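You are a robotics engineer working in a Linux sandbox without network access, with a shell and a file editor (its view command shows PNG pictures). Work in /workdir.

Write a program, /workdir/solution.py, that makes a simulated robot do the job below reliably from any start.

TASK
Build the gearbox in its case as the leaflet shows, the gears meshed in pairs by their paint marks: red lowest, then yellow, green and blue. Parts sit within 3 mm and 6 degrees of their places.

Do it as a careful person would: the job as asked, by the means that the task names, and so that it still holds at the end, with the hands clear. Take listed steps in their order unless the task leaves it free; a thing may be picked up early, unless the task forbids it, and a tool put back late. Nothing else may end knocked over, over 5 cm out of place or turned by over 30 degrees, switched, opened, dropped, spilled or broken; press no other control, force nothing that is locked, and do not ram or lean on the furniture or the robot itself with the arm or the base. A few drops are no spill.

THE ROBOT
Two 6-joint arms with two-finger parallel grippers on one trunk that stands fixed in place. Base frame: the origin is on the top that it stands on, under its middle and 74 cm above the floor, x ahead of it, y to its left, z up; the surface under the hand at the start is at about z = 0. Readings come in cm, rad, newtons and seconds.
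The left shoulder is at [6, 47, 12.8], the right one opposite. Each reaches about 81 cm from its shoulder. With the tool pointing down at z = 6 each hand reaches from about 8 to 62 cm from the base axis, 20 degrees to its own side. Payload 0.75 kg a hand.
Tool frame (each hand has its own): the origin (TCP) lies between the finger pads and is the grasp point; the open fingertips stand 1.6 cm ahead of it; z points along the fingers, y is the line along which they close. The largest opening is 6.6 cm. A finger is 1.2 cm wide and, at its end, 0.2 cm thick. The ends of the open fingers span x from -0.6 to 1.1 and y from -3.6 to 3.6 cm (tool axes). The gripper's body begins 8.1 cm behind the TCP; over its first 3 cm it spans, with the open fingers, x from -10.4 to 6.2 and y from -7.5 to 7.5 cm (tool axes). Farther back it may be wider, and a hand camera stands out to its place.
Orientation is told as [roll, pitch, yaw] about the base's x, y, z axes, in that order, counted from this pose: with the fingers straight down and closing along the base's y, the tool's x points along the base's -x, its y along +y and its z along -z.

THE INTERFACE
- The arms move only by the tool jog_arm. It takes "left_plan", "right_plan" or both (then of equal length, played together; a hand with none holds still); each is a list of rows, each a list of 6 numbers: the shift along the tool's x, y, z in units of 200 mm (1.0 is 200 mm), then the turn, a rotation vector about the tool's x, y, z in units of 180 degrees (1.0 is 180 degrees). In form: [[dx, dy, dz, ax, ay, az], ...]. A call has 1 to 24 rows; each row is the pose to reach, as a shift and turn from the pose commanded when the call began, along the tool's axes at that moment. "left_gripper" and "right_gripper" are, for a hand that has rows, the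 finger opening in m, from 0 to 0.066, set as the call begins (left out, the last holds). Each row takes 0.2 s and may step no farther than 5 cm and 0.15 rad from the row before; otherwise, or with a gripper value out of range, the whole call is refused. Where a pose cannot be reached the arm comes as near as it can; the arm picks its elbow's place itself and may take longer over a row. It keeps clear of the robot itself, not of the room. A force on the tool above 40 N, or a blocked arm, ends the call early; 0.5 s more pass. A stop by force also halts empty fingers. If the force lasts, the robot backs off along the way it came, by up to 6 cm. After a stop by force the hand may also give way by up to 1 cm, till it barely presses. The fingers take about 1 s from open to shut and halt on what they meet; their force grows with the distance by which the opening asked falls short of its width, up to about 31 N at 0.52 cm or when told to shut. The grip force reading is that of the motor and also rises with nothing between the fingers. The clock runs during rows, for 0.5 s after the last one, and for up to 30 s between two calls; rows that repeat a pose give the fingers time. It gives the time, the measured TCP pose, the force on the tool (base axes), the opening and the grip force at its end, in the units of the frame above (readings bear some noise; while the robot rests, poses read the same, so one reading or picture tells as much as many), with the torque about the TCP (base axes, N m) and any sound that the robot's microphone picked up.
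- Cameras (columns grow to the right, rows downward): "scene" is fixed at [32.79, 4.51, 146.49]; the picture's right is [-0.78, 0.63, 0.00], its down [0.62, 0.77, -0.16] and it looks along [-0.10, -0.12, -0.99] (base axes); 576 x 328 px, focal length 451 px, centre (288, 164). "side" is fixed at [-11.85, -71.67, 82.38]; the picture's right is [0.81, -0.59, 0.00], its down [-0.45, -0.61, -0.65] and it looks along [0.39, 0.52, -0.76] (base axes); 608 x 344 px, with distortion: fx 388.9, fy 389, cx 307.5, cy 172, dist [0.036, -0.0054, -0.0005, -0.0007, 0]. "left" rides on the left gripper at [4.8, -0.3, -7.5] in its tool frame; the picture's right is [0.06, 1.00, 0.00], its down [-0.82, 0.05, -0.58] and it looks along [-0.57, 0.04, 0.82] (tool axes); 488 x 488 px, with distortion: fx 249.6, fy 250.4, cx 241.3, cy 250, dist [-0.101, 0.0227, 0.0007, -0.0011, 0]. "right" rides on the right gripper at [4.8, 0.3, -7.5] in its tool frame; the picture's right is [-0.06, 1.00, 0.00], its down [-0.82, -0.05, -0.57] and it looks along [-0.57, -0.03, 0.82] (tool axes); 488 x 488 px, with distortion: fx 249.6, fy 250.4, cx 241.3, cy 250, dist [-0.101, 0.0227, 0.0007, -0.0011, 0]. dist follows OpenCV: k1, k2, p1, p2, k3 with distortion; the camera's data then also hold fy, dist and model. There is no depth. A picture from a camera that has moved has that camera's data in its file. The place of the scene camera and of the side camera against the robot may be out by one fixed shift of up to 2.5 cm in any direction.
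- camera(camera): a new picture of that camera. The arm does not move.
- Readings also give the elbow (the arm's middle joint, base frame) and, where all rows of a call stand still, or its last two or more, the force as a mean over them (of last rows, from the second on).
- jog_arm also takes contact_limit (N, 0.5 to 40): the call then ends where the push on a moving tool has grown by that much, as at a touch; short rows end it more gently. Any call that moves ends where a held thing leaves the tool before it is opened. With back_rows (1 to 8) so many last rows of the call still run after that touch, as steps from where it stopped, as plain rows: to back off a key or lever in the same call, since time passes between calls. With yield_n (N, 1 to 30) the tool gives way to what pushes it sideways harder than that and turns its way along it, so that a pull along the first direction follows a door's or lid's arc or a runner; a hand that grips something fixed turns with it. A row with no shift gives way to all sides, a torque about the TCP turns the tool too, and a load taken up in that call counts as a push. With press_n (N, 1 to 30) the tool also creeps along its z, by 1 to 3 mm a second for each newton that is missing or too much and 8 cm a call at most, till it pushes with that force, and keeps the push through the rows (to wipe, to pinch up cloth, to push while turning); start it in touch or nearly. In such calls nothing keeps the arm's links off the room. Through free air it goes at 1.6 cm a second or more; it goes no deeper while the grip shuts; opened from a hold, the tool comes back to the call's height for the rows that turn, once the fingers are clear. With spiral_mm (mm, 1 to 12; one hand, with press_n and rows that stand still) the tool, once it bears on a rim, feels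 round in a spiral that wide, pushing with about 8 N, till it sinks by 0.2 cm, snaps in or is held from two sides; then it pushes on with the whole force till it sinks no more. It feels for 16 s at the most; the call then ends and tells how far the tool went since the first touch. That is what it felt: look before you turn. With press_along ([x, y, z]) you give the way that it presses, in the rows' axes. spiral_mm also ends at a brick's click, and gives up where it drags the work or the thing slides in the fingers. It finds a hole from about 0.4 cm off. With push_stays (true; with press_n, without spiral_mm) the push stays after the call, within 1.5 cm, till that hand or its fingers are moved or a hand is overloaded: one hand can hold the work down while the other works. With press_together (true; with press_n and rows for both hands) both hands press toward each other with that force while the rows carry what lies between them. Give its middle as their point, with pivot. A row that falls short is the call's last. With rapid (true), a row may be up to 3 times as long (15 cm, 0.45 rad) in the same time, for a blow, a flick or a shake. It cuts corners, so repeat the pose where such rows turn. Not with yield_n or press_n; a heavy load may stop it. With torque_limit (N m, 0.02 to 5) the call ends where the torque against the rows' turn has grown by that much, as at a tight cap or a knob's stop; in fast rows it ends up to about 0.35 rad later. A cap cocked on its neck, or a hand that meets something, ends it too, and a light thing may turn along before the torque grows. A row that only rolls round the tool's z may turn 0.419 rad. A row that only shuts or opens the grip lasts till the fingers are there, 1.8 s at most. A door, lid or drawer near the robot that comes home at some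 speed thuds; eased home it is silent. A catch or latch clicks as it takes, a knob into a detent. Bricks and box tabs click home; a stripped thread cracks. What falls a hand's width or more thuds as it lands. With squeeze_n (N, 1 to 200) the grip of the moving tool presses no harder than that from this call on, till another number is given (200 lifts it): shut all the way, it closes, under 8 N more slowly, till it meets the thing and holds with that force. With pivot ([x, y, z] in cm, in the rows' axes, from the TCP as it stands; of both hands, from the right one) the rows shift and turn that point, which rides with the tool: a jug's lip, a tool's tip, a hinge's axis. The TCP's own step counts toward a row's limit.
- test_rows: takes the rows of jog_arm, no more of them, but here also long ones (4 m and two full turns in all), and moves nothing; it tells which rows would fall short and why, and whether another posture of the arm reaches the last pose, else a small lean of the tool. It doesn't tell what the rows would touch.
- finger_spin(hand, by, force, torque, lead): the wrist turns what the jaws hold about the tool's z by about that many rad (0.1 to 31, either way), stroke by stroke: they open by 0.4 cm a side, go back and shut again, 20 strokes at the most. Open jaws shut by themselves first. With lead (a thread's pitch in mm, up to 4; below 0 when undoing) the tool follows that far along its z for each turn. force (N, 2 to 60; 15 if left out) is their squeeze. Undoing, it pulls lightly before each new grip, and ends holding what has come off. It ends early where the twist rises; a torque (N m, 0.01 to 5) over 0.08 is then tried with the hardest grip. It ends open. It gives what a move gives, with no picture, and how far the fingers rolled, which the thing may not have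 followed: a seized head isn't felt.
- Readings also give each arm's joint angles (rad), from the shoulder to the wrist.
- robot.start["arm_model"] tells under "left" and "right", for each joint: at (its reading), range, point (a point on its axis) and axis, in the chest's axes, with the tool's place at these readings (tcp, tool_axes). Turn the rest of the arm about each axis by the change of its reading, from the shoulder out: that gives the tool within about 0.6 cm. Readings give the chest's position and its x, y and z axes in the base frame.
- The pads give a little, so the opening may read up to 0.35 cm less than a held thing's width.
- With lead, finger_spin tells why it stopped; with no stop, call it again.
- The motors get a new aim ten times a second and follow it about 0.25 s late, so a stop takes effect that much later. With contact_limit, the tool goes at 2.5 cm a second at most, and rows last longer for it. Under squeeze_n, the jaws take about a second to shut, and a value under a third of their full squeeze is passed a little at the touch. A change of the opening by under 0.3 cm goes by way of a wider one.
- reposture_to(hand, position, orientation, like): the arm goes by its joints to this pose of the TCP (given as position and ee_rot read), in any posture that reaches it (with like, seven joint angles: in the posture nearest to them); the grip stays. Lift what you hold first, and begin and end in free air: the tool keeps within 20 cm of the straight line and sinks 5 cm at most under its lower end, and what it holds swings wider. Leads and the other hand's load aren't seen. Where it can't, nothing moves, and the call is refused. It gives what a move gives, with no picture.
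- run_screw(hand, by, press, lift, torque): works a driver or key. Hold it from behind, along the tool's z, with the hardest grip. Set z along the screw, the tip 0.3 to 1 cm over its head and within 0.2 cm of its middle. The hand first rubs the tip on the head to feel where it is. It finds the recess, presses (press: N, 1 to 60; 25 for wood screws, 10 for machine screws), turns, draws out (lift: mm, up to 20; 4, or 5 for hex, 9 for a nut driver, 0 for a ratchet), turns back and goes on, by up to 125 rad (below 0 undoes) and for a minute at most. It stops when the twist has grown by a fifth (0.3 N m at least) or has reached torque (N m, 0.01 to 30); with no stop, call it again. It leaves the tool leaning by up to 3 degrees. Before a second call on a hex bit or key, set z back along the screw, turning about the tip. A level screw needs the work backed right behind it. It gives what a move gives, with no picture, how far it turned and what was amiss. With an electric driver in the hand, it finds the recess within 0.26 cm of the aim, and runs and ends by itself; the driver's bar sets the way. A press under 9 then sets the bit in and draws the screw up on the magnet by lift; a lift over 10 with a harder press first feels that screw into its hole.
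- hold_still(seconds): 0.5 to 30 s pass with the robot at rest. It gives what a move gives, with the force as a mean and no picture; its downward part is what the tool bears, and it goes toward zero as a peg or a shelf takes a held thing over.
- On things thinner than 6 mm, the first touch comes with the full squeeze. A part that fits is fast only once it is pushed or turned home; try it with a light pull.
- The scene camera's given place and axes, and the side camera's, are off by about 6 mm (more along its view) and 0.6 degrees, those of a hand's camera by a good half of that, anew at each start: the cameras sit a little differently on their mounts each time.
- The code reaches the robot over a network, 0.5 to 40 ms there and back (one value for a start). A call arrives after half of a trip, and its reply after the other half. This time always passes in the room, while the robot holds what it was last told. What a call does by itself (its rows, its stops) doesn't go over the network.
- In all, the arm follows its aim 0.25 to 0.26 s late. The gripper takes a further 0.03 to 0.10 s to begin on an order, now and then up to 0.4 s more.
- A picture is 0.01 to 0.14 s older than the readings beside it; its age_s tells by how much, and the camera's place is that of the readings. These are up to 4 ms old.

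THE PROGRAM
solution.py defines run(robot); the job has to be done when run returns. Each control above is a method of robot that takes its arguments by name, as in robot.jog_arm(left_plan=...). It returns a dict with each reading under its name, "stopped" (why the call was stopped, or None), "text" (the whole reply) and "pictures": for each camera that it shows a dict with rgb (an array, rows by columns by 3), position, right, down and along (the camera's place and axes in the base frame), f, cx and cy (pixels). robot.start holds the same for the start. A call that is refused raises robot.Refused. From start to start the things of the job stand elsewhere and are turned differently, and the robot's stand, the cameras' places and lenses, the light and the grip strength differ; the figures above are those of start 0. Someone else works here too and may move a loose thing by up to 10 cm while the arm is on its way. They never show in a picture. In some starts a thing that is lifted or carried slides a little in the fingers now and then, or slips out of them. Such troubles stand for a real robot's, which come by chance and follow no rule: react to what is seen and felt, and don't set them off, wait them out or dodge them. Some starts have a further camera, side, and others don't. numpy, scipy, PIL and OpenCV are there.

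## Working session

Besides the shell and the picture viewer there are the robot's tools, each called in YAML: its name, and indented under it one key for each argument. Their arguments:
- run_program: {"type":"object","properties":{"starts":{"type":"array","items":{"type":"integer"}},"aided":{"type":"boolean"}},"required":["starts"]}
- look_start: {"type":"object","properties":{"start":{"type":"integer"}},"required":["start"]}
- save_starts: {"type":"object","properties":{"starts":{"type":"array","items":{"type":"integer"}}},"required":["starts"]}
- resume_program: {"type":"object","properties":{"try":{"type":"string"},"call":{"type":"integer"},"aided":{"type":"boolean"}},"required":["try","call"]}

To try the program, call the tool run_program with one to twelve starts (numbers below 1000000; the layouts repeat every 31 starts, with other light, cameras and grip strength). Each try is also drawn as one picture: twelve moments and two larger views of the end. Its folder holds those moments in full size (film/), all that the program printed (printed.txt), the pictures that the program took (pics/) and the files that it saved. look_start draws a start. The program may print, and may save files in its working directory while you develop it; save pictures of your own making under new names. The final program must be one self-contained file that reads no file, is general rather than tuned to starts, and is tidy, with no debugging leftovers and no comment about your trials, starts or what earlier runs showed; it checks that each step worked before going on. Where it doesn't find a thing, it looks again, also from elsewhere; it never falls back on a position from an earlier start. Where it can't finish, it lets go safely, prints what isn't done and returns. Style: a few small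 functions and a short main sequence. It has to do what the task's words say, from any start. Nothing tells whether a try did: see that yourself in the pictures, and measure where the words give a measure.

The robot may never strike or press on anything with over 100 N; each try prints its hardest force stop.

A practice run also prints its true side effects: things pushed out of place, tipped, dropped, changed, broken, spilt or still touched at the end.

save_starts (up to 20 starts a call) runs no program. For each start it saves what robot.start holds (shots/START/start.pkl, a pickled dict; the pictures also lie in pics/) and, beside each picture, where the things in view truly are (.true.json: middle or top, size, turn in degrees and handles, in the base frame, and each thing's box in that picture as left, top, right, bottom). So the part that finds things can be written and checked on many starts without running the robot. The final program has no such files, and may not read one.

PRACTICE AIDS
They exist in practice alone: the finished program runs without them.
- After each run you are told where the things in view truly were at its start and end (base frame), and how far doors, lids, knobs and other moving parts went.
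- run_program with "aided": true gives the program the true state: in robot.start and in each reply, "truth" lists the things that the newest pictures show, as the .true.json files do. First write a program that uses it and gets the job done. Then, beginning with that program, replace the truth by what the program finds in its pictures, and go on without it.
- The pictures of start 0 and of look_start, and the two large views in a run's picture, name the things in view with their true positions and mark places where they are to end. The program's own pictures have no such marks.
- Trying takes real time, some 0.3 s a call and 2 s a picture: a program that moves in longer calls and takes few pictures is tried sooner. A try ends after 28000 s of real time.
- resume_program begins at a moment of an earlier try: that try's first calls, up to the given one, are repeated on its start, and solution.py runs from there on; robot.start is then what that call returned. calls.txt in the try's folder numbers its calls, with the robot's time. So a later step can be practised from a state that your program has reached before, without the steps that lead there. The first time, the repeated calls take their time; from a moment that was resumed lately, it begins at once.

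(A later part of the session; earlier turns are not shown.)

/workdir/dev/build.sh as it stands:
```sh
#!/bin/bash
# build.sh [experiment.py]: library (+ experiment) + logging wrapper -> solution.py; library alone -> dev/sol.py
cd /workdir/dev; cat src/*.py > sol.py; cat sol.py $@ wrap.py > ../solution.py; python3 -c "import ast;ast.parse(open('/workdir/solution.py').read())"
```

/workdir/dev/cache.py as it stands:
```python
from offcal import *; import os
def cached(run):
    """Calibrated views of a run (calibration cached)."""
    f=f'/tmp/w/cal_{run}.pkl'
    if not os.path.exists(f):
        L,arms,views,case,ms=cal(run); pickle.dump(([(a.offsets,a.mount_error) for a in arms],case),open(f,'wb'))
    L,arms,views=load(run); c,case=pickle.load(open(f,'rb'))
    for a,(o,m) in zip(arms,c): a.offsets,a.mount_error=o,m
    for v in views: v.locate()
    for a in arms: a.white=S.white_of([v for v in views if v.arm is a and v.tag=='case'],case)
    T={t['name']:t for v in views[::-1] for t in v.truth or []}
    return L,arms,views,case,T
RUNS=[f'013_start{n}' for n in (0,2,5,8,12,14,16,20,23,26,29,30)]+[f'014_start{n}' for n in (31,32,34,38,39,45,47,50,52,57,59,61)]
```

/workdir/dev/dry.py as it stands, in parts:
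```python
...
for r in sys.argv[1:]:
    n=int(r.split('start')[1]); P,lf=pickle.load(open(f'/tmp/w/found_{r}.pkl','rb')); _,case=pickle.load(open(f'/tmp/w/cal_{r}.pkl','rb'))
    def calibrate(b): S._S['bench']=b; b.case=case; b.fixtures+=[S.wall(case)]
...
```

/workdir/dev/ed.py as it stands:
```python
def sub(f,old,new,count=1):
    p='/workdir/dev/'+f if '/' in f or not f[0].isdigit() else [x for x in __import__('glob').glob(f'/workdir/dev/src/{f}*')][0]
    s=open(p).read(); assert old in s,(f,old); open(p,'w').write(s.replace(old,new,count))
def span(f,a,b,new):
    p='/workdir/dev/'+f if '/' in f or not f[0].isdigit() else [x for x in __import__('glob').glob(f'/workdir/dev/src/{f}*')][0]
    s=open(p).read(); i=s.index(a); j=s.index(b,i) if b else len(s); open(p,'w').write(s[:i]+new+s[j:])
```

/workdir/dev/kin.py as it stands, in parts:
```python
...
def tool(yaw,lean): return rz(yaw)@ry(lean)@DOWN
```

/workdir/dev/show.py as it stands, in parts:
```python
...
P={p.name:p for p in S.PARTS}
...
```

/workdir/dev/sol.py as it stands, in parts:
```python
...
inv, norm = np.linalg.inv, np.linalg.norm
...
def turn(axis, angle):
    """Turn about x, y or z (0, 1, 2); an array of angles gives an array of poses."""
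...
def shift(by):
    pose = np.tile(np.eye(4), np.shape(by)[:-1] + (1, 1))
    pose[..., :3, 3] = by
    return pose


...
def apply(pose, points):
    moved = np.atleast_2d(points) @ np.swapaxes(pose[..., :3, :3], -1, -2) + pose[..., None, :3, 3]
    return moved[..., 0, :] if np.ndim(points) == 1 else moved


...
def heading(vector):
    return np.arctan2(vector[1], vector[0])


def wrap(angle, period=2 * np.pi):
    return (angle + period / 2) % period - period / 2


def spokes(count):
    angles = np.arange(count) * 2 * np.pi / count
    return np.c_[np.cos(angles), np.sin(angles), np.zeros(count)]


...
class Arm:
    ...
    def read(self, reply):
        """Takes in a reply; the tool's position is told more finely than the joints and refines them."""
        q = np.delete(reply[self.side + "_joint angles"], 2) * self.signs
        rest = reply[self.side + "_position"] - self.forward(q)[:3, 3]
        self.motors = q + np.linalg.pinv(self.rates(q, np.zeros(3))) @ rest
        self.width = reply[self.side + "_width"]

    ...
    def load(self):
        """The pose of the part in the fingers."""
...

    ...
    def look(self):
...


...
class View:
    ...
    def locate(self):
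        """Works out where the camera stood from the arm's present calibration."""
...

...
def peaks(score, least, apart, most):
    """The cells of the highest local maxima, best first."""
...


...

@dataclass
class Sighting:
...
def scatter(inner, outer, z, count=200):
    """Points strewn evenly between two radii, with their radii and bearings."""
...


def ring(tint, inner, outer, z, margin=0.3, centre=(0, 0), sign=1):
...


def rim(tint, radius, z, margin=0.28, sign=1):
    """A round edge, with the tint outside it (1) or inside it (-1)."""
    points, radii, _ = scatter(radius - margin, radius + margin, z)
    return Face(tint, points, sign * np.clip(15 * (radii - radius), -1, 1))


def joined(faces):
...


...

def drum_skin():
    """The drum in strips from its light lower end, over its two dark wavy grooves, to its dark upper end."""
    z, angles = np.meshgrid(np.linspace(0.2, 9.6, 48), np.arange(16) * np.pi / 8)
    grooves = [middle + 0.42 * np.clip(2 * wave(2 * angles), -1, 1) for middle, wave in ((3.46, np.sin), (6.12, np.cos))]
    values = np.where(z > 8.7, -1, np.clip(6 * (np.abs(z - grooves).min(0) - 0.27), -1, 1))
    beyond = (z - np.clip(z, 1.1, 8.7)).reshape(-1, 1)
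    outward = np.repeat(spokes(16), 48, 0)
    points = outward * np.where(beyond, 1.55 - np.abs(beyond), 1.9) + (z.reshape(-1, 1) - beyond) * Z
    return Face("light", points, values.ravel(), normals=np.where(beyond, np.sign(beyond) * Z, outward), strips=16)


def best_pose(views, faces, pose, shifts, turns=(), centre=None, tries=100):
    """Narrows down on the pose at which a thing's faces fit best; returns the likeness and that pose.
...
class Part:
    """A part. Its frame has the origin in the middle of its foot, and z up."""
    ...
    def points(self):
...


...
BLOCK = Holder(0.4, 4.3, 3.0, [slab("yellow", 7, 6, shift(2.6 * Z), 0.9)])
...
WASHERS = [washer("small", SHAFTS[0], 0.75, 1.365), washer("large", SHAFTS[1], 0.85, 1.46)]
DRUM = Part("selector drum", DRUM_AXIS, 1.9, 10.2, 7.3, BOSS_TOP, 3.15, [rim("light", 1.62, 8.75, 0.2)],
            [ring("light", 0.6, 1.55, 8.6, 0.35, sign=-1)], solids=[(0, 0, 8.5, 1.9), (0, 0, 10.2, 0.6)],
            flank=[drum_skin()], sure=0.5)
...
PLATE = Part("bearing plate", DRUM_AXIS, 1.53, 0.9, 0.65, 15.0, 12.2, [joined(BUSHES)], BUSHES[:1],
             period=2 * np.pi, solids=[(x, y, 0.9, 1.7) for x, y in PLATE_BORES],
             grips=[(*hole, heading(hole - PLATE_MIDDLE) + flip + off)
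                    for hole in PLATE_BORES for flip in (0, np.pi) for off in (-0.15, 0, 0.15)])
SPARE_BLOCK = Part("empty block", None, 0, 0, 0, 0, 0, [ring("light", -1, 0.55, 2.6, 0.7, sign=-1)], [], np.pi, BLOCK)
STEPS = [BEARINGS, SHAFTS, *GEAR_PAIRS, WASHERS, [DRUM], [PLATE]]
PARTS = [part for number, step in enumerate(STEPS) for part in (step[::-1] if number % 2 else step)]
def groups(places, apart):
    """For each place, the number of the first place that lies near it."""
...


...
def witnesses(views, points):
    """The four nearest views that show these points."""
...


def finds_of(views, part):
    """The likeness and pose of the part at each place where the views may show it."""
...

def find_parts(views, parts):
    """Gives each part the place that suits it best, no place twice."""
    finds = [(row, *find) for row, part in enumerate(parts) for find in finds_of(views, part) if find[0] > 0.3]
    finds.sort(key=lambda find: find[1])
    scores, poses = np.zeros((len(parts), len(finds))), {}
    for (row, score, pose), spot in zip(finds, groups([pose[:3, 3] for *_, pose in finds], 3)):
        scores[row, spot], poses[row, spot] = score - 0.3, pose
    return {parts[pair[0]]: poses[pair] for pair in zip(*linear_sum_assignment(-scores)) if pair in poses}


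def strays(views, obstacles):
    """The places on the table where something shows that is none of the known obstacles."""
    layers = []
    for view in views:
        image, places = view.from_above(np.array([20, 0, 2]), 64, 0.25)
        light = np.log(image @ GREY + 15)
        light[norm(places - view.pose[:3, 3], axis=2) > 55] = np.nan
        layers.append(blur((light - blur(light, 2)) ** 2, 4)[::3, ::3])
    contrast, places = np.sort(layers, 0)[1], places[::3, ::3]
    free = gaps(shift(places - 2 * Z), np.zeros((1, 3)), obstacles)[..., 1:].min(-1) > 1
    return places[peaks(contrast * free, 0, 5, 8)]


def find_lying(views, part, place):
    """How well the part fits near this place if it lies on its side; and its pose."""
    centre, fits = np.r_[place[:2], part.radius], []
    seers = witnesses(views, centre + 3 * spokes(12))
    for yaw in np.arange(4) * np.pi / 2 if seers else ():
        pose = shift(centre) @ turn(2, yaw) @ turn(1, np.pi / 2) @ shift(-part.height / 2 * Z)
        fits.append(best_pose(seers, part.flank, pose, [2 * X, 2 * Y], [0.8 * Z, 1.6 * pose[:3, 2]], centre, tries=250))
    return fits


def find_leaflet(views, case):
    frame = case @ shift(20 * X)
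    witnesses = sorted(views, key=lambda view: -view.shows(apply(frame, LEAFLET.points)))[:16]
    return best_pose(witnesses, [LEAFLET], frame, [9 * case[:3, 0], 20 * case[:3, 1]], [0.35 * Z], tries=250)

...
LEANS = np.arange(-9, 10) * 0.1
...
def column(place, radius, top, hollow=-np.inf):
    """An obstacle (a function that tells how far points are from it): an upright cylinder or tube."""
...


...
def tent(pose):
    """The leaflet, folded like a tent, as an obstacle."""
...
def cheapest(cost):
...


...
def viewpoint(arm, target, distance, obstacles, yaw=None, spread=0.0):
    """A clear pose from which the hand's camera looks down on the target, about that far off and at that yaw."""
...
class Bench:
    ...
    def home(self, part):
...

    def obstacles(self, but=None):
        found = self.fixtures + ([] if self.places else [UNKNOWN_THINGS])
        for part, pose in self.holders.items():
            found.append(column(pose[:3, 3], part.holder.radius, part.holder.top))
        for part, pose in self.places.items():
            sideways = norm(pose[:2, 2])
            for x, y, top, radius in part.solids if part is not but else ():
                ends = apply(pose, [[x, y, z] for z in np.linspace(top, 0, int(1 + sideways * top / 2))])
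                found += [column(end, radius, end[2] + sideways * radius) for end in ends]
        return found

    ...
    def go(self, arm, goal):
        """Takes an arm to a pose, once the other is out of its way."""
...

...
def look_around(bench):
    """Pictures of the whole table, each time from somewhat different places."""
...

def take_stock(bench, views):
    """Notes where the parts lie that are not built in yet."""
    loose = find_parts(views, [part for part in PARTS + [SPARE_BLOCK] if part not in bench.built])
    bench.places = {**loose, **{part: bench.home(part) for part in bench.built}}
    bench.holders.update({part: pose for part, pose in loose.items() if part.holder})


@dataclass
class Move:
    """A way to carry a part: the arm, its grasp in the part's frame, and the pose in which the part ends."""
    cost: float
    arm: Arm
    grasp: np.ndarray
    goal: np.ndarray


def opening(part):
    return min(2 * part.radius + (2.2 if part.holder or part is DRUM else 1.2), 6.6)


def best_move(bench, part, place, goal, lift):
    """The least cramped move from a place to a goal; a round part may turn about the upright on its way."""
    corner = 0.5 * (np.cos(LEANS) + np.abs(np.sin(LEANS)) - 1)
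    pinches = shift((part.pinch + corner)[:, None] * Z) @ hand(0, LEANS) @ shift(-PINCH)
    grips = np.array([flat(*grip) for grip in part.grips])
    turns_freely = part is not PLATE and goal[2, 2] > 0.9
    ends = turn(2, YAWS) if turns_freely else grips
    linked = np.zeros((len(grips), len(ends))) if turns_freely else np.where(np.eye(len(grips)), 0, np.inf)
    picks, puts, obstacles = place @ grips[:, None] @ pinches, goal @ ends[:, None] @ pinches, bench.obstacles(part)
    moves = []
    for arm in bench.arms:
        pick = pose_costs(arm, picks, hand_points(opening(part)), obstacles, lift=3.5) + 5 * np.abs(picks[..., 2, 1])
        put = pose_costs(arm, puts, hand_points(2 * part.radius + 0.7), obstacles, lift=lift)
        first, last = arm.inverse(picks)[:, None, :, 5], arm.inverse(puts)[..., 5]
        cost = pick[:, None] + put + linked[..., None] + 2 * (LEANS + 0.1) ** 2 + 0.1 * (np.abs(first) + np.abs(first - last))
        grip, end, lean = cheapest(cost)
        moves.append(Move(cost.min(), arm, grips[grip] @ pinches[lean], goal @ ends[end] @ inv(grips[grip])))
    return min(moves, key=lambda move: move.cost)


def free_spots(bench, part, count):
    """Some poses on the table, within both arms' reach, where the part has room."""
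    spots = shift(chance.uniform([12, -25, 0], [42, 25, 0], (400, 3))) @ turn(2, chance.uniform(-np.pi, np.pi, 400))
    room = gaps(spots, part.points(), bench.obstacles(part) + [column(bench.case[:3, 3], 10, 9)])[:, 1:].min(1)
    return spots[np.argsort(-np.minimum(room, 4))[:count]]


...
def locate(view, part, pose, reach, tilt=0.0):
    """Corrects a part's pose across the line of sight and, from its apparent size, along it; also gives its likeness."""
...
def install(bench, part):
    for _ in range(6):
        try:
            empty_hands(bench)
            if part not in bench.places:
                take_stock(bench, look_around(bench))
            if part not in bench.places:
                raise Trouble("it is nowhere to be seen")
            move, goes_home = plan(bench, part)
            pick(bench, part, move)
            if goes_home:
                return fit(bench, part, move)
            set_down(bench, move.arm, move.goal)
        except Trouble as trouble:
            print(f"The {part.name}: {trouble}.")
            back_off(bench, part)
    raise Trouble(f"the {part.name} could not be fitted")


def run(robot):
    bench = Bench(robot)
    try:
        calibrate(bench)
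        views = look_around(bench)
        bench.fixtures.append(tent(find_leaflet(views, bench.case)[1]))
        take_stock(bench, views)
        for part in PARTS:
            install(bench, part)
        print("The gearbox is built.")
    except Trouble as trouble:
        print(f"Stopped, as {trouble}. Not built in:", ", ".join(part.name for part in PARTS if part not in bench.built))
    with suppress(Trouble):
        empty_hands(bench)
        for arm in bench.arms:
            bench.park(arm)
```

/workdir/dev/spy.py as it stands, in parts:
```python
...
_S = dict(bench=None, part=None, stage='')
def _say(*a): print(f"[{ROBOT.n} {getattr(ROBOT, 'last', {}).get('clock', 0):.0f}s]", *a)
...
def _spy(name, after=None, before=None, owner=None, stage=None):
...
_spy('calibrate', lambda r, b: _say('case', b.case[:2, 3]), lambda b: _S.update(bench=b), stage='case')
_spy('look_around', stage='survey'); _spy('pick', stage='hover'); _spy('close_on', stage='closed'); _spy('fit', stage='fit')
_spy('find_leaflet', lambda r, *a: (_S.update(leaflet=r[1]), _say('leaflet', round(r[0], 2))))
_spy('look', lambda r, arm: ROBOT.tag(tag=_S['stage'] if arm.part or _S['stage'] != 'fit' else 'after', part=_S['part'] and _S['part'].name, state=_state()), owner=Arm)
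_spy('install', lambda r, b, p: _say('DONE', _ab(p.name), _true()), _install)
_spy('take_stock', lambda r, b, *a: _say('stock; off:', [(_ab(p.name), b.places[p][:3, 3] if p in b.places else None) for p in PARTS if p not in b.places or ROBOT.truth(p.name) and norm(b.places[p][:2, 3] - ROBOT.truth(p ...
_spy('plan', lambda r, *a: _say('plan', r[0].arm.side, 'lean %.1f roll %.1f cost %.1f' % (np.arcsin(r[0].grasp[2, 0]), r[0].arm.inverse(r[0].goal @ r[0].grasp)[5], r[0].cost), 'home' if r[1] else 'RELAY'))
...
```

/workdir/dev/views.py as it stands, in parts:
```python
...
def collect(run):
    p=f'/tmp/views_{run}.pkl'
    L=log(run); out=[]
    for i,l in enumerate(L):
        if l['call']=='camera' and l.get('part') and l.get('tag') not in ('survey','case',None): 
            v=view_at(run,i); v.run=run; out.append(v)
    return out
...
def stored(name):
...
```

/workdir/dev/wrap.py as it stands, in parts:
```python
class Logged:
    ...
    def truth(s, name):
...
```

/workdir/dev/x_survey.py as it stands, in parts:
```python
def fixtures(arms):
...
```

```bash
cd /workdir/dev; python3 - <<'E'
from ed import *
span('50','def find_parts(','def strays(','''def find_parts(views, parts):
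    """Gives each part the likeness and pose of the place that suits it best, no place twice."""
    finds = [(row, *find) for row, part in enumerate(parts) for find in finds_of(views, part) if find[0] > part.sure - 0.1]
    finds.sort(key=lambda find: find[1])
    merits, found = np.zeros((len(parts), len(finds))), {}
    for (row, likeness, pose), spot in zip(finds, groups([pose[:3, 3] for *_, pose in finds], 3)):
        merits[row, spot], found[row, spot] = likeness - parts[row].sure + 0.1, (likeness, pose)
    return {parts[pair[0]]: found[pair] for pair in zip(*linear_sum_assignment(-merits)) if pair in found}


''')
sub('50',"np.array([20, 0, 2]), 64, 0.25)","np.array([20, 0, 2]), 60, 0.25)")
sub('50',"peaks(contrast * free, 0, 5, 8)","peaks(contrast * free, 0, 5, 4)")
span('50','def find_lying(','def find_leaflet(','''def finds_lying(views, part, places):
    """The likeness and pose of the part at each of these places, if it lay on its side there."""
    for place, yaw in itertools.product(places, np.arange(4) * np.pi / 2):
        centre = np.r_[place[:2], part.radius]
        pose = shift(centre) @ turn(2, yaw) @ turn(1, np.pi / 2) @ shift(-part.height / 2 * Z)
        showing = witnesses(views, centre + 3 * spokes(12))
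        if showing:
            yield best_pose(showing, part.flank, pose, [2 * X, 2 * Y], [0.8 * Z, 1.6 * pose[:3, 2]], centre, tries=250)


''')
sub('50','''SPARE_BLOCK = Part("empty block", None, 0, 0, 0, 0, 0, [ring("light", -1, 0.55, 2.6, 0.7, sign=-1)], [], np.pi, BLOCK)''',
'''EMPTY_BLOCKS = [Part("empty block", None, 0, 0, 0, 0, 0, [ring("light", -1, 0.55, 2.6, 0.7, sign=-1)], [], np.pi, BLOCK, sure=0.8)
                for _ in range(3)]''')
span('70','def take_stock(','@dataclass','''def take_stock(bench, views):
    """Notes where the parts lie that are not built in yet; returns the places that need a closer look."""
    finds = find_parts(views, [part for part in PARTS + EMPTY_BLOCKS if part not in bench.built])
    bench.places = {part: pose for part, (_, pose) in finds.items()}
    bench.holders.update({part: pose for part, pose in bench.places.items() if part.holder})
    bench.places.update({part: bench.home(part) for part in bench.built})
    doubts = [pose[:3, 3] for part, (likeness, pose) in finds.items() if likeness < part.sure + 0.07 and part in PARTS]
    missing = [part for part in PARTS if part not in bench.places]
    unknown = strays(views, bench.obstacles() + [bench.over_case()]) if missing else []
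    for part in missing:
        likeness, pose = max(finds_lying(views, part, unknown if part.flank else []), key=lambda find: find[0], default=(0, None))
        if likeness > part.sure:
            bench.places[part] = pose
    return [*doubts, *unknown]


def survey(bench):
    """Looks over the whole table, and then more closely at what is in doubt."""
    views = look_around(bench)
    if not bench.places:
        bench.fixtures.append(tent(find_leaflet(views, bench.case)))
    doubts = take_stock(bench, views)
    for place, roll in itertools.product(doubts, (-0.7, 0, 0.7)):
        arm = min(bench.arms, key=lambda arm: norm(arm.shoulder - place))
        with suppress(Trouble):
            bench.go(arm, viewpoint(arm, place, 23, bench.obstacles(), heading(place - arm.shoulder) + roll))
            views.append(arm.look())
    if doubts:
        take_stock(bench, views)


''')
sub('70','''    def obstacles(self''','''    def over_case(self):
        return column(self.case[:3, 3], 10, 9)

    def obstacles(self''')
sub('70','[column(bench.case[:3, 3], 10, 9)]','[bench.over_case()]')
sub('50','[0.35 * Z], tries=250)','[0.35 * Z], tries=250)[1]')
sub('80','take_stock(bench, look_around(bench))','survey(bench)')
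span('80','        views = look_around(bench)','        for part in PARTS:','        survey(bench)\n')
sub('70',"        grip, end, lean = cheapest(cost)","        cost[..., LEANS < (-0.65 if part.height > 5 else -1)] = np.inf\n        grip, end, lean = cheapest(cost)")
sub('45','def drum_skin(','''def drum_head():
    """The edge of the drum's dark disc and, for a look along the axis, the light tip of its pin."""
    face = joined([rim("light", 1.62, 8.75, 0.2), rim("light", 0.4, 10.2, 0.15, -1, 60)])
    face.normals = np.where(face.points[:, 2:] > 10, 0.33, 3) * Z
    return face


def drum_skin(''')
sub('45','def rim(tint, radius, z, margin=0.28, sign=1):','def rim(tint, radius, z, margin=0.28, sign=1, count=200):')
sub('45','scatter(radius - margin, radius + margin, z)','scatter(radius - margin, radius + margin, z, count)')
sub('50','[rim("light", 1.62, 8.75, 0.2)]','[drum_head()]')
sub('spy.py',"(_S.update(leaflet=r[1]), _say('leaflet', round(r[0], 2)))","_S.update(leaflet=r)")
sub('spy.py',"_spy('look_around', stage='survey')","_spy('survey', stage='close'); _spy('look_around', stage='survey')")
sub('spy.py',"_say('stock; off:',","_say('doubts', np.round(r).tolist(), 'stock; off:',")
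sub('views.py',"('survey','case',None)","('survey','case','close',None)")
E
./build.sh spy.py; cat > x2.py <<'E'
from views import *
from sol import *
V=[v for v in stored('tall') if 'drum' in v.part.name and v.run.endswith('38')]
for r in (0.33,0.37,0.41):
  F=joined([rim("light", 1.62, 8.75, 0.2), rim("light", r, 10.2, 0.15, -1, 60)]); F.normals = np.where(F.points[:, 2:] > 10, 0.33, 3) * Z; DRUM.faces=[F]
  for v in V:
    p=DRUM; t=v.truth[p.name]
    pose=v.tool@v.arm.held if p.name not in v.state['places'] or v.tag!='hover' else v.state['places'][p.name]
    s1,p1=locate(v,p,pose,1.5); s2,p2=locate(v,p,pose,1.5,0.3)
    print(r,v.i,'%.3f %.3f'%(s1,s2),'dz %.2f'%(apply(p1,5.1*Z)[2]-t['centre'][2]),'tilt %.1f'%np.degrees(np.arccos(p2[2,2])),t['tilt'])
E
python3 x2.py
cat > evalfind.py <<'E'
from cache import *; import time
exec(open('sol.py').read().replace("    return {parts[pair[0]]","    find_parts.debug=merits,found\n    return {parts[pair[0]]"))
ab=lambda n:''.join(w[0] for w in n.replace('marked ','').split())
for r in (sys.argv[2:] or RUNS)[int(sys.argv[1])::2]:
    L,arms,views,case,T=cached(r); t=time.time(); sv=[v for v in views if v.tag=='survey'][:28]; parts=PARTS+EMPTY_BLOCKS
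    F=find_parts(sv,parts); P={p:f[1] for p,f in F.items()}; sc,po=find_parts.debug; a,b=linear_sum_assignment(-sc); tot=sc[a,b].sum(); out=''
    for i,j in zip(a,b):
        part=parts[i]; s2=sc.copy(); s2[i,j]=0; margin=tot-s2[linear_sum_assignment(-s2)].sum()
        if part in EMPTY_BLOCKS: continue
        if part not in P: out+=f' {ab(part.name)} MISSING'; continue
        c=apply(P[part],[-2.9,-0.85,0]) if part is PLATE else P[part][:3,3]
        e=norm(c[:2]-T[part.name]['centre'][:2]) if part.name in T else 0
        y=np.degrees(wrap(heading(P[part][:,0])-np.radians(T[part.name]['yaw']+90*(part is PLATE)),part.period)) if part in WASHERS+[PLATE] else 0
        if e>1.8 or margin<0.1 or sc[i,j]<0.17 or abs(y)>10: out+=f' [{ab(part.name)} s{F[part][0]:.2f} m{margin:.2f} e{e:.1f} y{y:.0f}]'
    lf=find_leaflet(sv,case); l=inv(case)@lf
    pickle.dump(({p.name:q for p,q in P.items()},lf),open(f'/tmp/w/found_{r}.pkl','wb'))
    print(r,round(time.time()-t),'empty',sum(p in P for p in EMPTY_BLOCKS),'leaf',l[:2,3].round(1),round(heading(l[:,0]),2),out,flush=True)
E
python3 - <<'E'
import pickle,numpy as np
from cache import RUNS
for r in RUNS:
    l=np.linalg.inv(pickle.load(open(f'/tmp/w/cal_{r}.pkl','rb'))[1])@pickle.load(open(f'/tmp/w/found_{r}.pkl','rb'))[1]; print(r[9:],l[:2,3].round(0),end='; ')
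E
python3 evalfind.py 0 > /tmp/w/o0 & python3 evalfind.py 1; wait; cat /tmp/w/o0
```

```text
0.33 541 0.737 0.740 dz 0.10 tilt 1.3 0
0.33 545 0.673 0.674 dz 0.06 tilt 2.0 0
0.33 548 0.631 0.631 dz 0.20 tilt 0.3 0
0.33 550 0.653 0.652 dz 0.21 tilt 1.3 1
0.33 554 0.761 0.763 dz 0.04 tilt 1.2 0
0.33 566 0.792 0.793 dz 0.06 tilt 0.6 0
0.37 541 0.791 0.793 dz 0.06 tilt 0.8 0
0.37 545 0.727 0.727 dz 0.10 tilt 0.3 0
0.37 548 0.673 0.675 dz 0.16 tilt 0.8 0
0.37 550 0.701 0.701 dz 0.22 tilt 0.5 1
0.37 554 0.827 0.828 dz 0.02 tilt 0.8 0
0.37 566 0.846 0.849 dz 0.04 tilt 1.0 0
0.41 541 0.821 0.824 dz -0.02 tilt 0.7 0
0.41 545 0.753 0.755 dz 0.00 tilt 0.6 0
0.41 548 0.695 0.698 dz 0.14 tilt 0.8 0
0.41 550 0.714 0.717 dz 0.11 tilt 0.8 1
0.41 554 0.855 0.860 dz -0.02 tilt 1.2 0
0.41 566 0.873 0.875 dz -0.04 tilt 0.8 0
0 [17.  7.]; 2 [19. -5.]; 5 [18.  3.]; 8 [16.  3.]; 12 [18. 11.]; 14 [18. -4.]; 16 [19.  2.]; 20 [17. -1.]; 23 [18.  0.]; 26 [ 16. -10.]; 29 [19. -1.]; 30 [18. -0.]; 31 [17.  6.]; 32 [18.  4.]; 34 [20. 14.]; 38 [19.  0.]; 39 [16.  3.]; 45 [18. -4.]; 47 [19.  2.]; 50 [19. -1.]; 52 [19. -4.]; 57 [ 16. -10.]; 59 [19.  0.]; 61 [19. -0.]; 013_start2 46 empty 1 leaf [19.5 -5. ] 0.01 
013_start8 37 empty 1 leaf [16.   2.7] 0.05 
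013_start14 46 empty 1 leaf [18.3 -2.8] -0.01  [is s0.65 m0.17 e0.5 y0] [bp s0.60 m0.01 e5.1 y-149]
013_start20 46 empty 1 leaf [17.3 -0.5] -0.12 
013_start26 44 empty 1 leaf [ 16.  -11.2] 0.19  [is s0.60 m0.12 e1.0 y0]
013_start30 57 empty 1 leaf [18.7 -0.3] 0.01  [bp s0.58 m0.08 e0.9 y-0]
014_start32 51 empty 1 leaf [18.   3.8] -0.06 
014_start38 51 empty 1 leaf [19.   0.4] -0.01  [sd s0.54 m0.14 e0.1 y0]
014_start45 48 empty 1 leaf [18.3 -3.8] 0.02 
014_start50 53 empty 1 leaf [18.9 -0.5] -0.0 
014_start57 37 empty 1 leaf [ 16.1 -10.6] 0.17  [is s0.61 m0.12 e0.7 y0]
Still running in the background as job /tmp/bash_jobs.1000/20a2a0f0332c (pid 6881).
```

```bash
cat /tmp/bash_jobs.1000/20a2a0f0332c/stdout | tail -60; echo ------; cat /tmp/w/o0 | tail -40
```

```text
0.33 541 0.737 0.740 dz 0.10 tilt 1.3 0
0.33 545 0.673 0.674 dz 0.06 tilt 2.0 0
0.33 548 0.631 0.631 dz 0.20 tilt 0.3 0
0.33 550 0.653 0.652 dz 0.21 tilt 1.3 1
0.33 554 0.761 0.763 dz 0.04 tilt 1.2 0
0.33 566 0.792 0.793 dz 0.06 tilt 0.6 0
0.37 541 0.791 0.793 dz 0.06 tilt 0.8 0
0.37 545 0.727 0.727 dz 0.10 tilt 0.3 0
0.37 548 0.673 0.675 dz 0.16 tilt 0.8 0
0.37 550 0.701 0.701 dz 0.22 tilt 0.5 1
0.37 554 0.827 0.828 dz 0.02 tilt 0.8 0
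0.37 566 0.846 0.849 dz 0.04 tilt 1.0 0
0.41 541 0.821 0.824 dz -0.02 tilt 0.7 0
0.41 545 0.753 0.755 dz 0.00 tilt 0.6 0
0.41 548 0.695 0.698 dz 0.14 tilt 0.8 0
0.41 550 0.714 0.717 dz 0.11 tilt 0.8 1
0.41 554 0.855 0.860 dz -0.02 tilt 1.2 0
0.41 566 0.873 0.875 dz -0.04 tilt 0.8 0
0 [17.  7.]; 2 [19. -5.]; 5 [18.  3.]; 8 [16.  3.]; 12 [18. 11.]; 14 [18. -4.]; 16 [19.  2.]; 20 [17. -1.]; 23 [18.  0.]; 26 [ 16. -10.]; 29 [19. -1.]; 30 [18. -0.]; 31 [17.  6.]; 32 [18.  4.]; 34 [20. 14.]; 38 [19.  0.]; 39 [16.  3.]; 45 [18. -4.]; 47 [19.  2.]; 50 [19. -1.]; 52 [19. -4.]; 57 [ 16. -10.]; 59 [19.  0.]; 61 [19. -0.]; 013_start2 46 empty 1 leaf [19.5 -5. ] 0.01 
013_start8 37 empty 1 leaf [16.   2.7] 0.05 
013_start14 46 empty 1 leaf [18.3 -2.8] -0.01  [is s0.65 m0.17 e0.5 y0] [bp s0.60 m0.01 e5.1 y-149]
013_start20 46 empty 1 leaf [17.3 -0.5] -0.12 
013_start26 44 empty 1 leaf [ 16.  -11.2] 0.19  [is s0.60 m0.12 e1.0 y0]
013_start30 57 empty 1 leaf [18.7 -0.3] 0.01  [bp s0.58 m0.08 e0.9 y-0]
014_start32 51 empty 1 leaf [18.   3.8] -0.06 
014_start38 51 empty 1 leaf [19.   0.4] -0.01  [sd s0.54 m0.14 e0.1 y0]
014_start45 48 empty 1 leaf [18.3 -3.8] 0.02 
014_start50 53 empty 1 leaf [18.9 -0.5] -0.0 
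014_start57 37 empty 1 leaf [ 16.1 -10.6] 0.17  [is s0.61 m0.12 e0.7 y0]
014_start61 59 empty 1 leaf [18.8 -0.3] -0.01 
013_start0 49 empty 1 leaf [16.7  6.5] 0.07 
013_start5 42 empty 1 leaf [17.6  3.3] -0.09  sd MISSING
013_start12 44 empty 1 leaf [17.6 11.2] -0.02  [bp s0.50 m0.04 e0.7 y-1]
013_start16 45 empty 1 leaf [18.8  1.8] -0.01 
013_start23 47 empty 1 leaf [18.4  0.3] -0.04 
013_start29 57 empty 1 leaf [19.4 -1.6] 0.02  [is s0.63 m0.15 e0.7 y0]
014_start31 52 empty 1 leaf [17.   6.6] 0.06 
014_start34 43 empty 1 leaf [19.6 13.6] 0.01  [bp s0.44 m0.11 e0.8 y-1]
014_start39 43 empty 1 leaf [16.1  2.8] 0.07 
014_start47 45 empty 1 leaf [18.7  1.7] -0.01  [bp s0.53 m0.05 e0.4 y-0]
014_start52 49 empty 1 leaf [18.6 -4.3] -0.02 
014_start59 61 empty 1 leaf [19.2  0.4] 0.01 
------
013_start0 49 empty 1 leaf [16.7  6.5] 0.07 
013_start5 42 empty 1 leaf [17.6  3.3] -0.09  sd MISSING
013_start12 44 empty 1 leaf [17.6 11.2] -0.02  [bp s0.50 m0.04 e0.7 y-1]
013_start16 45 empty 1 leaf [18.8  1.8] -0.01 
013_start23 47 empty 1 leaf [18.4  0.3] -0.04 
013_start29 57 empty 1 leaf [19.4 -1.6] 0.02  [is s0.63 m0.15 e0.7 y0]
014_start31 52 empty 1 leaf [17.   6.6] 0.06 
014_start34 43 empty 1 leaf [19.6 13.6] 0.01  [bp s0.44 m0.11 e0.8 y-1]
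014_start39 43 empty 1 leaf [16.1  2.8] 0.07 
014_start47 45 empty 1 leaf [18.7  1.7] -0.01  [bp s0.53 m0.05 e0.4 y-0]
014_start52 49 empty 1 leaf [18.6 -4.3] -0.02 
014_start59 61 empty 1 leaf [19.2  0.4] 0.01 
```

```bash
cd /workdir/dev; wc -l src/*.py; cat src/10_geometry.py src/20_arm.py src/30_view.py
```

```text
  104 src/10_geometry.py
  129 src/20_arm.py
  132 src/30_view.py
   83 src/40_case.py
  153 src/45_faces.py
  160 src/50_parts.py
  134 src/60_plan.py
  169 src/70_bench.py
  189 src/80_work.py
 1253 total
"""Builds the gearbox in its case with two arms and their hand cameras.

Lengths are in cm and angles in rad; poses are 4 x 4 matrices in the base frame.
"""
import itertools
from contextlib import suppress
from dataclasses import dataclass

import cv2
import numpy as np
from scipy.optimize import linear_sum_assignment
from scipy.spatial.transform import Rotation


class Trouble(Exception):
    """A step did not work."""


# ---------------------------------------------------------------- geometry

X, Y, Z = np.eye(3)
inv, norm = np.linalg.inv, np.linalg.norm
chance = np.random.default_rng(0)


def turn(axis, angle):
    """Turn about x, y or z (0, 1, 2); an array of angles gives an array of poses."""
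    i, j = (axis + 1) % 3, (axis + 2) % 3
    pose = np.tile(np.eye(4), np.shape(angle) + (1, 1))
    pose[..., i, i] = pose[..., j, j] = np.cos(angle)
    pose[..., j, i], pose[..., i, j] = np.sin(angle), -np.sin(angle)
    return pose


def shift(by):
    pose = np.tile(np.eye(4), np.shape(by)[:-1] + (1, 1))
    pose[..., :3, 3] = by
    return pose


def flat(x, y, yaw=0.0, z=0.0):
    return shift([x, y, z]) @ turn(2, yaw)


def twist(vector):
    """The pose of a shift and a rotation vector."""
    pose = shift(vector[..., :3])
    pose[..., :3, :3] = Rotation.from_rotvec(vector[..., 3:]).as_matrix()
    return pose


def between(a, b):
    """The shift and rotation vector that lead from pose a to pose b, in a's axes."""
    step = inv(a) @ b
    return np.concatenate([step[..., :3, 3], Rotation.from_matrix(step[..., :3, :3]).as_rotvec()], -1)


def apply(pose, points):
    moved = np.atleast_2d(points) @ np.swapaxes(pose[..., :3, :3], -1, -2) + pose[..., None, :3, 3]
    return moved[..., 0, :] if np.ndim(points) == 1 else moved


def unit(vector):
    return vector / norm(vector)


def heading(vector):
    return np.arctan2(vector[1], vector[0])


def wrap(angle, period=2 * np.pi):
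    return (angle + period / 2) % period - period / 2


def spokes(count):
    angles = np.arange(count) * 2 * np.pi / count
    return np.c_[np.cos(angles), np.sin(angles), np.zeros(count)]


def square(centre, half, cell):
    steps = np.arange(-half, half, cell)
    return centre + steps[:, None, None] * X + steps[None, :, None] * Y


def circle(centre, radius, count, facing=1):
    """An outline: rows of a point and the normal there, facing outward (1) or inward (-1)."""
    return np.c_[centre + radius * spokes(count), facing * spokes(count)]


def placed(pose, outline):
    return np.c_[apply(pose, outline[:, :3]), outline[:, 3:] @ pose[:3, :3].T]


def robust_fit(misfit, guess, scale, rounds=6):
    """Least squares in which errors well beyond the scale count for little."""
    values = np.array(guess, float)
    for _ in range(rounds):
        errors = misfit(values)
        slopes = np.array([misfit(values + step) - errors for step in 1e-3 * np.eye(len(values))]) / 1e-3
        weighted = slopes / (1 + errors ** 2 / max(scale, 2 * np.median(np.abs(errors))) ** 2)
        values -= np.linalg.lstsq(weighted @ slopes.T, weighted @ errors, rcond=None)[0]
    return values


# ---------------------------------------------------------------- arms

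UPPER_ARM, FOREARM, HAND, ELBOW_CRANK = 30.585, 30.0, 19.97, 0.19596
JOINT_LOW = np.array([-3.0, -1.6, 0.55, -2.9, 0.25, -2.9])
JOINT_HIGH = np.array([3.0, 1.15, 2.95, 2.9, 2.12, 2.9])
ROW_UNITS = np.repeat([20.0, np.pi], 3)
PINCH = np.array([0.25, 0, 1.1])


def hand(yaw, lean):
    """The tool pointing down, turned by yaw and leaning toward its own camera's side."""
    return turn(2, yaw) @ turn(1, np.pi + lean)


class Arm:
    """One arm. Joints and poses are the true ones: the readings plus calibrated offsets."""

    def __init__(self, robot, side):
        self.robot, self.side = robot, side
        model, chest = robot.start["arm_model"][side], np.array(robot.start["chest position"])
        self.shoulder = chest + model["point"][1]
        self.signs = np.where([1, 0, 0, 1, 0, 1], np.sign(model["axis"][0][2]), 1)
        tool = shift(chest + model["tcp"])
        tool[:3, :3] = np.transpose(model["tool_axes"])
        self.mount = twist(between(tool, camera_pose(robot.start["pictures"][side])))
        self.offsets, self.mount_error = np.zeros((2, 6))
        self.sag = np.array([0, -0.01, -0.012, 0, 0, 0])
        self.white = np.ones(3, np.float32)
        self.part = self.held = None
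        self.read(robot.start)
        drooping = self.forward(self.motors + self.sag)
        self.aim = self.inverse(shift(drooping[:3, 3]) @ hand(heading(-drooping[:3, 0]), 0.0))

    def forward(self, q):
        q = np.moveaxis(q, -1, 0)
        return (shift(self.shoulder) @ turn(2, q[0]) @ turn(1, q[1] + ELBOW_CRANK) @ shift(UPPER_ARM * Z)
                @ turn(1, q[2] - ELBOW_CRANK) @ shift(FOREARM * Z)
                @ turn(2, q[3]) @ turn(1, q[4]) @ turn(2, q[5]) @ shift(HAND * Z))

    def inverse(self, pose):
        x, y, z = np.moveaxis(pose[..., :3, 3] - HAND * pose[..., :3, 2] - self.shoulder, -1, 0)
        cosine = (x * x + y * y + z * z - UPPER_ARM ** 2 - FOREARM ** 2) / (2 * UPPER_ARM * FOREARM)
        bend, waist = np.arccos(np.clip(cosine, -1, 1)), np.arctan2(y, x)
        upper = np.arctan2(np.hypot(x, y), z) - np.arctan2(FOREARM * np.sin(bend), UPPER_ARM + FOREARM * np.cos(bend))
        wrist = turn(1, -upper - bend) @ turn(2, -waist) @ pose
        return np.stack([waist, upper - ELBOW_CRANK, bend + ELBOW_CRANK, np.arctan2(wrist[..., 1, 2], wrist[..., 0, 2]),
                         np.arccos(np.clip(wrist[..., 2, 2], -1, 1)), np.arctan2(wrist[..., 2, 1], -wrist[..., 2, 0])], -1)

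    def slack(self, pose):
        """How far the tightest joint is from its end at these poses; negative out of reach."""
        q = self.inverse(pose)
        return np.minimum(q - JOINT_LOW, JOINT_HIGH - q).min(-1)

    def rates(self, q, point):
        """How a point that rides with the tool moves with each joint."""
        moved = self.forward(np.vstack([q, q + 1e-5 * np.eye(6)])) @ np.r_[point, 1]
        return (moved[1:] - moved[0])[:, :3].T / 1e-5

    def read(self, reply):
        """Takes in a reply; the tool's position is told more finely than the joints and refines them."""
        q = np.delete(reply[self.side + "_joint angles"], 2) * self.signs
        rest = reply[self.side + "_position"] - self.forward(q)[:3, 3]
        self.motors = q + np.linalg.pinv(self.rates(q, np.zeros(3))) @ rest
        self.width = reply[self.side + "_width"]

    @property
    def joints(self):
        return self.motors + self.offsets

    @property
    def pose(self):
        return self.forward(self.joints)

    @property
    def load(self):
        """The pose of the part in the fingers."""
        return self.pose @ self.held

    def send(self, aims, **options):
        """Plays joint aims as rows."""
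        for first in range(0, len(aims), 24):
            batch = np.array(aims[first:first + 24])
            rows = between(self.forward(self.aim), self.forward(batch)) / ROW_UNITS
            try:
                reply = self.robot.jog_arm(**{self.side + "_plan": rows.tolist()}, **options)
            except self.robot.Refused as refusal:
                raise Trouble(f"a move was refused ({refusal})") from refusal
            self.read(reply)
            stopped = reply["stopped"] or ("out of reach" if "out of reach" in reply["text"] else None)
            self.aim = self.motors if stopped else batch[-1]
            if stopped:
                self.part = None if "left the tool" in stopped else self.part
                raise Trouble(f"the {self.side} arm was stopped ({stopped})")

    def follow(self, path):
        self.send(path - self.offsets + self.sag)

    def line(self, goal, step=1.5):
        way = between(self.pose, goal)
        count = int(max(norm(way[:3]) / step, norm(way[3:]) / 0.06)) + 1
        self.follow(self.inverse(self.pose @ twist(np.linspace(0, way, count + 1)[1:])))

    def stir(self, aim, width=0.5, swing=0.0):
        """Moves the aim while circling and twisting ever less, which frees the joints of their friction."""
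        share = np.arange(1, 9) / 8
        circling = width * np.minimum(2 - 2 * share, 1) * np.exp(8j * np.pi / 3 * share)
        poses = self.forward(self.aim + np.minimum(2 * share, 1)[:, None] * (aim - self.aim))
        centres = shift(apply(poses, PINCH))
        moves = shift(np.c_[circling.real, circling.imag, 0 * share]) @ turn(2, swing * np.sin(2 * np.pi * share))
        self.send(self.inverse(centres @ moves @ inv(centres) @ poses))

    def settle(self, goal, within, point=PINCH):
        """Stirs the tool to the goal till a point of it is in place, and so learns the arm's sag."""
        if self.slack(goal) < -0.08:
            raise Trouble(f"the {self.side} hand does not reach")
        self.line(shift(0.3 * Z) @ goal)
        for _ in range(5):
            self.stir(self.inverse(goal) - self.offsets + self.sag)
            self.sag += 0.7 * (np.clip(self.aim - self.motors, -0.04, 0.04) - self.sag)
            if norm((apply(self.pose, point) - apply(goal, point)) / within) < 1:
                return

    def grip(self, width):
        self.send([self.aim], **{self.side + "_gripper": float(np.clip(width / 100, 0, 0.066))})

    def look(self):
        return View(self.robot.camera(camera=self.side)["pictures"][self.side], self)


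# ---------------------------------------------------------------- pictures

FINGER_HULL = np.array([[0.95, -0.08, 1.8], [-0.45, -0.08, 1.8], [0.95, 0.5, 1.8], [3.1, 0.2, -3.2],
                        [3.1, 3.2, -3.2], [-3.1, 0.2, -3.2], [-3.1, 0.2, -7.0], [-3.1, 3.2, -7.0]])


def camera_pose(picture):
    pose = shift(picture["position"])
    pose[:3, :3] = Rotation.from_matrix(np.c_[picture["right"], picture["down"], picture["along"]]).as_matrix()
    return pose


class View:
    """A picture and its camera. What the fingers hide, or the frame cuts off, reads as NaN."""

    def __init__(self, picture, arm=None):
        self.arm, self.pose = arm, camera_pose(picture)
        self.focal = np.float32([picture["f"], picture.get("fy", picture["f"])])
        self.centre = np.float32([picture["cx"], picture["cy"]])
        self.lens = np.float32(picture.get("dist", np.zeros(5)))
        self.rgb = picture["rgb"].astype(np.float32)
        if arm:
            self.motors = arm.inverse(self.pose @ inv(arm.mount))
            self.locate()
            for side in (1, -1):
                corners = self.project(apply(self.tool, (FINGER_HULL + arm.width / 2 * Y) * [1, side, 1]))
                cv2.fillConvexPoly(self.rgb, cv2.convexHull(corners.astype(np.int32)), (np.nan,) * 3)

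    def locate(self):
        """Works out where the camera stood from the arm's present calibration."""
        self.tool = self.arm.forward(self.motors + self.arm.offsets)
        self.pose = self.tool @ self.arm.mount @ twist(self.arm.mount_error)

    def project(self, points):
        x, y, depth = np.moveaxis((points - self.pose[:3, 3]) @ self.pose[:3, :3], -1, 0).astype(np.float32, "C")
        depth = np.maximum(depth, 0.5 * np.sqrt(x * x + y * y) + 1e-6)
        x, y = x / depth, y / depth
        k1, k2, p1, p2, k3 = self.lens
        r = x * x + y * y
        gain = 1 + r * (k1 + r * (k2 + r * k3)) + 2 * (p1 * y + p2 * x)
        return np.stack([x * gain + p2 * r, y * gain + p1 * r], -1) * self.focal + self.centre

    def colours(self, pixels):
        return cv2.remap(self.rgb, pixels.astype(np.float32), None, cv2.INTER_LINEAR, borderValue=(np.nan,) * 3)

    def shows(self, points):
        """The share of these points that is in sight."""
        return np.isfinite(self.colours(self.project(points[None]))).mean()

    def from_above(self, centre, half, cell):
        """The level plane through centre as a square picture, and the place of each of its cells."""
        places = square(centre, half, cell)
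        return self.colours(self.project(places)), places

    def edges(self, outline, reach, tint):
        """For each point of an outline, where the tint rises most steeply along its normal.

        Returns the pixels, the normals in the picture and the steepness (0 where nothing is seen).
        """
        points, normals = outline[:, :3], outline[:, 3:]
        at = self.project(points)
        across = (self.project(points + 0.01 * np.cross(normals, Z)) - at)[:, ::-1] * [1, -1]
        across /= norm(across, axis=1, keepdims=True) + 1e-12
        across *= np.sign(np.sum(across * (self.project(points + 0.01 * normals) - at), 1, keepdims=True))
        steps = np.arange(-reach - 1.25, reach + 1.3, 0.25)
        profile = self.colours(at[:, None] + steps[:, None] * across[:, None]) @ tint
        rise = profile[:, 8:] - profile[:, :-8]
        rise[np.isnan(rise).any(1)] = 0
        best = rise[:, 1:-1].argmax(1) + 1
        before, peak, after = (rise[np.arange(len(at)), best + k] for k in (-1, 0, 1))
        offset = steps[best + 4] + np.clip((before - after) / np.minimum(before + after - 2 * peak, -1e-6), -1, 1) / 8
        return at + offset[:, None] * across, across, np.where(peak >= np.maximum(before, after), peak, 0)


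class Match:
    """The edges of a picture that lie near a thing's outline."""

    def __init__(self, view, pose, outline, reach, tint, least):
        pixels, across, steepness = view.edges(placed(pose, outline), reach, tint)
        found = steepness > least
        self.view, self.points, self.pixels, self.across = view, outline[found, :3], pixels[found], across[found]

    def misfit(self, pose):
        return np.sum((self.view.project(apply(pose, self.points)) - self.pixels) * self.across, 1)


def blur(image, sigma):
    return cv2.GaussianBlur(image, (2 * int(2 * sigma) + 1,) * 2, sigma)


def around(image, radius, count):
    """The image as read at points on a circle round each cell."""
    return np.array([np.roll(image, tuple(np.rint(-radius * spoke[:2]).astype(int)), (0, 1)) for spoke in spokes(count)])


def peaks(score, least, apart, most):
    """The cells of the highest local maxima, best first."""
    score = np.nan_to_num(score, nan=-1e9).astype(np.float32)
    rows, columns = np.nonzero((score > least) & (score == cv2.dilate(score, np.ones((2 * apart + 1,) * 2))))
    order = np.argsort(-score[rows, columns])[:most]
    return rows[order], columns[order]


def polygon(corners, z, spacing):
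    """The outline of a level polygon whose corners run anticlockwise."""
    corners = np.c_[corners, np.full(len(corners), z)]
    rows = []
    for a, b in zip(corners, np.roll(corners, -1, 0)):
        count = int(norm(b - a) / spacing) + 1
        rows += [np.r_[a + (b - a) * (k + 0.5) / count, np.cross(b - a, Z) / norm(b - a)] for k in range(count)]
    return np.array(rows)


def search_outline(view, outline, centre, half, cell, yaws):
    """The level pose at which the picture's edges best run along an outline, and how well (up to 1)."""
    image, places = view.from_above(np.r_[centre[:2], outline[0, 2]], half, cell)
    along_x, along_y = np.gradient(blur(np.log(image + 15), 0.8), axis=(0, 1))
    field = np.nan_to_num(((along_x + 1j * along_y) ** 2).mean(2))
    field /= np.abs(field) + 0.025 ** 2
    size = int(norm(outline[:, :2], axis=1).max() / cell) + 1
    best = (-1, None)
    for yaw in yaws:
        turned = placed(turn(2, yaw), outline)
        kernel = np.zeros((2 * size + 1,) * 2, complex)
        np.add.at(kernel, tuple(np.rint(turned[:, :2].T / cell).astype(int) + size), (turned[:, 3:5] @ [1, 1j]) ** 2)
        score = sum(cv2.filter2D(part(field).copy(), -1, part(kernel) / len(outline), borderType=cv2.BORDER_CONSTANT)
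                    for part in (np.real, np.imag))
        if score.max() > best[0]:
            best = score.max(), flat(*places.reshape(-1, 3)[score.argmax(), :2], yaw)
    return best
```

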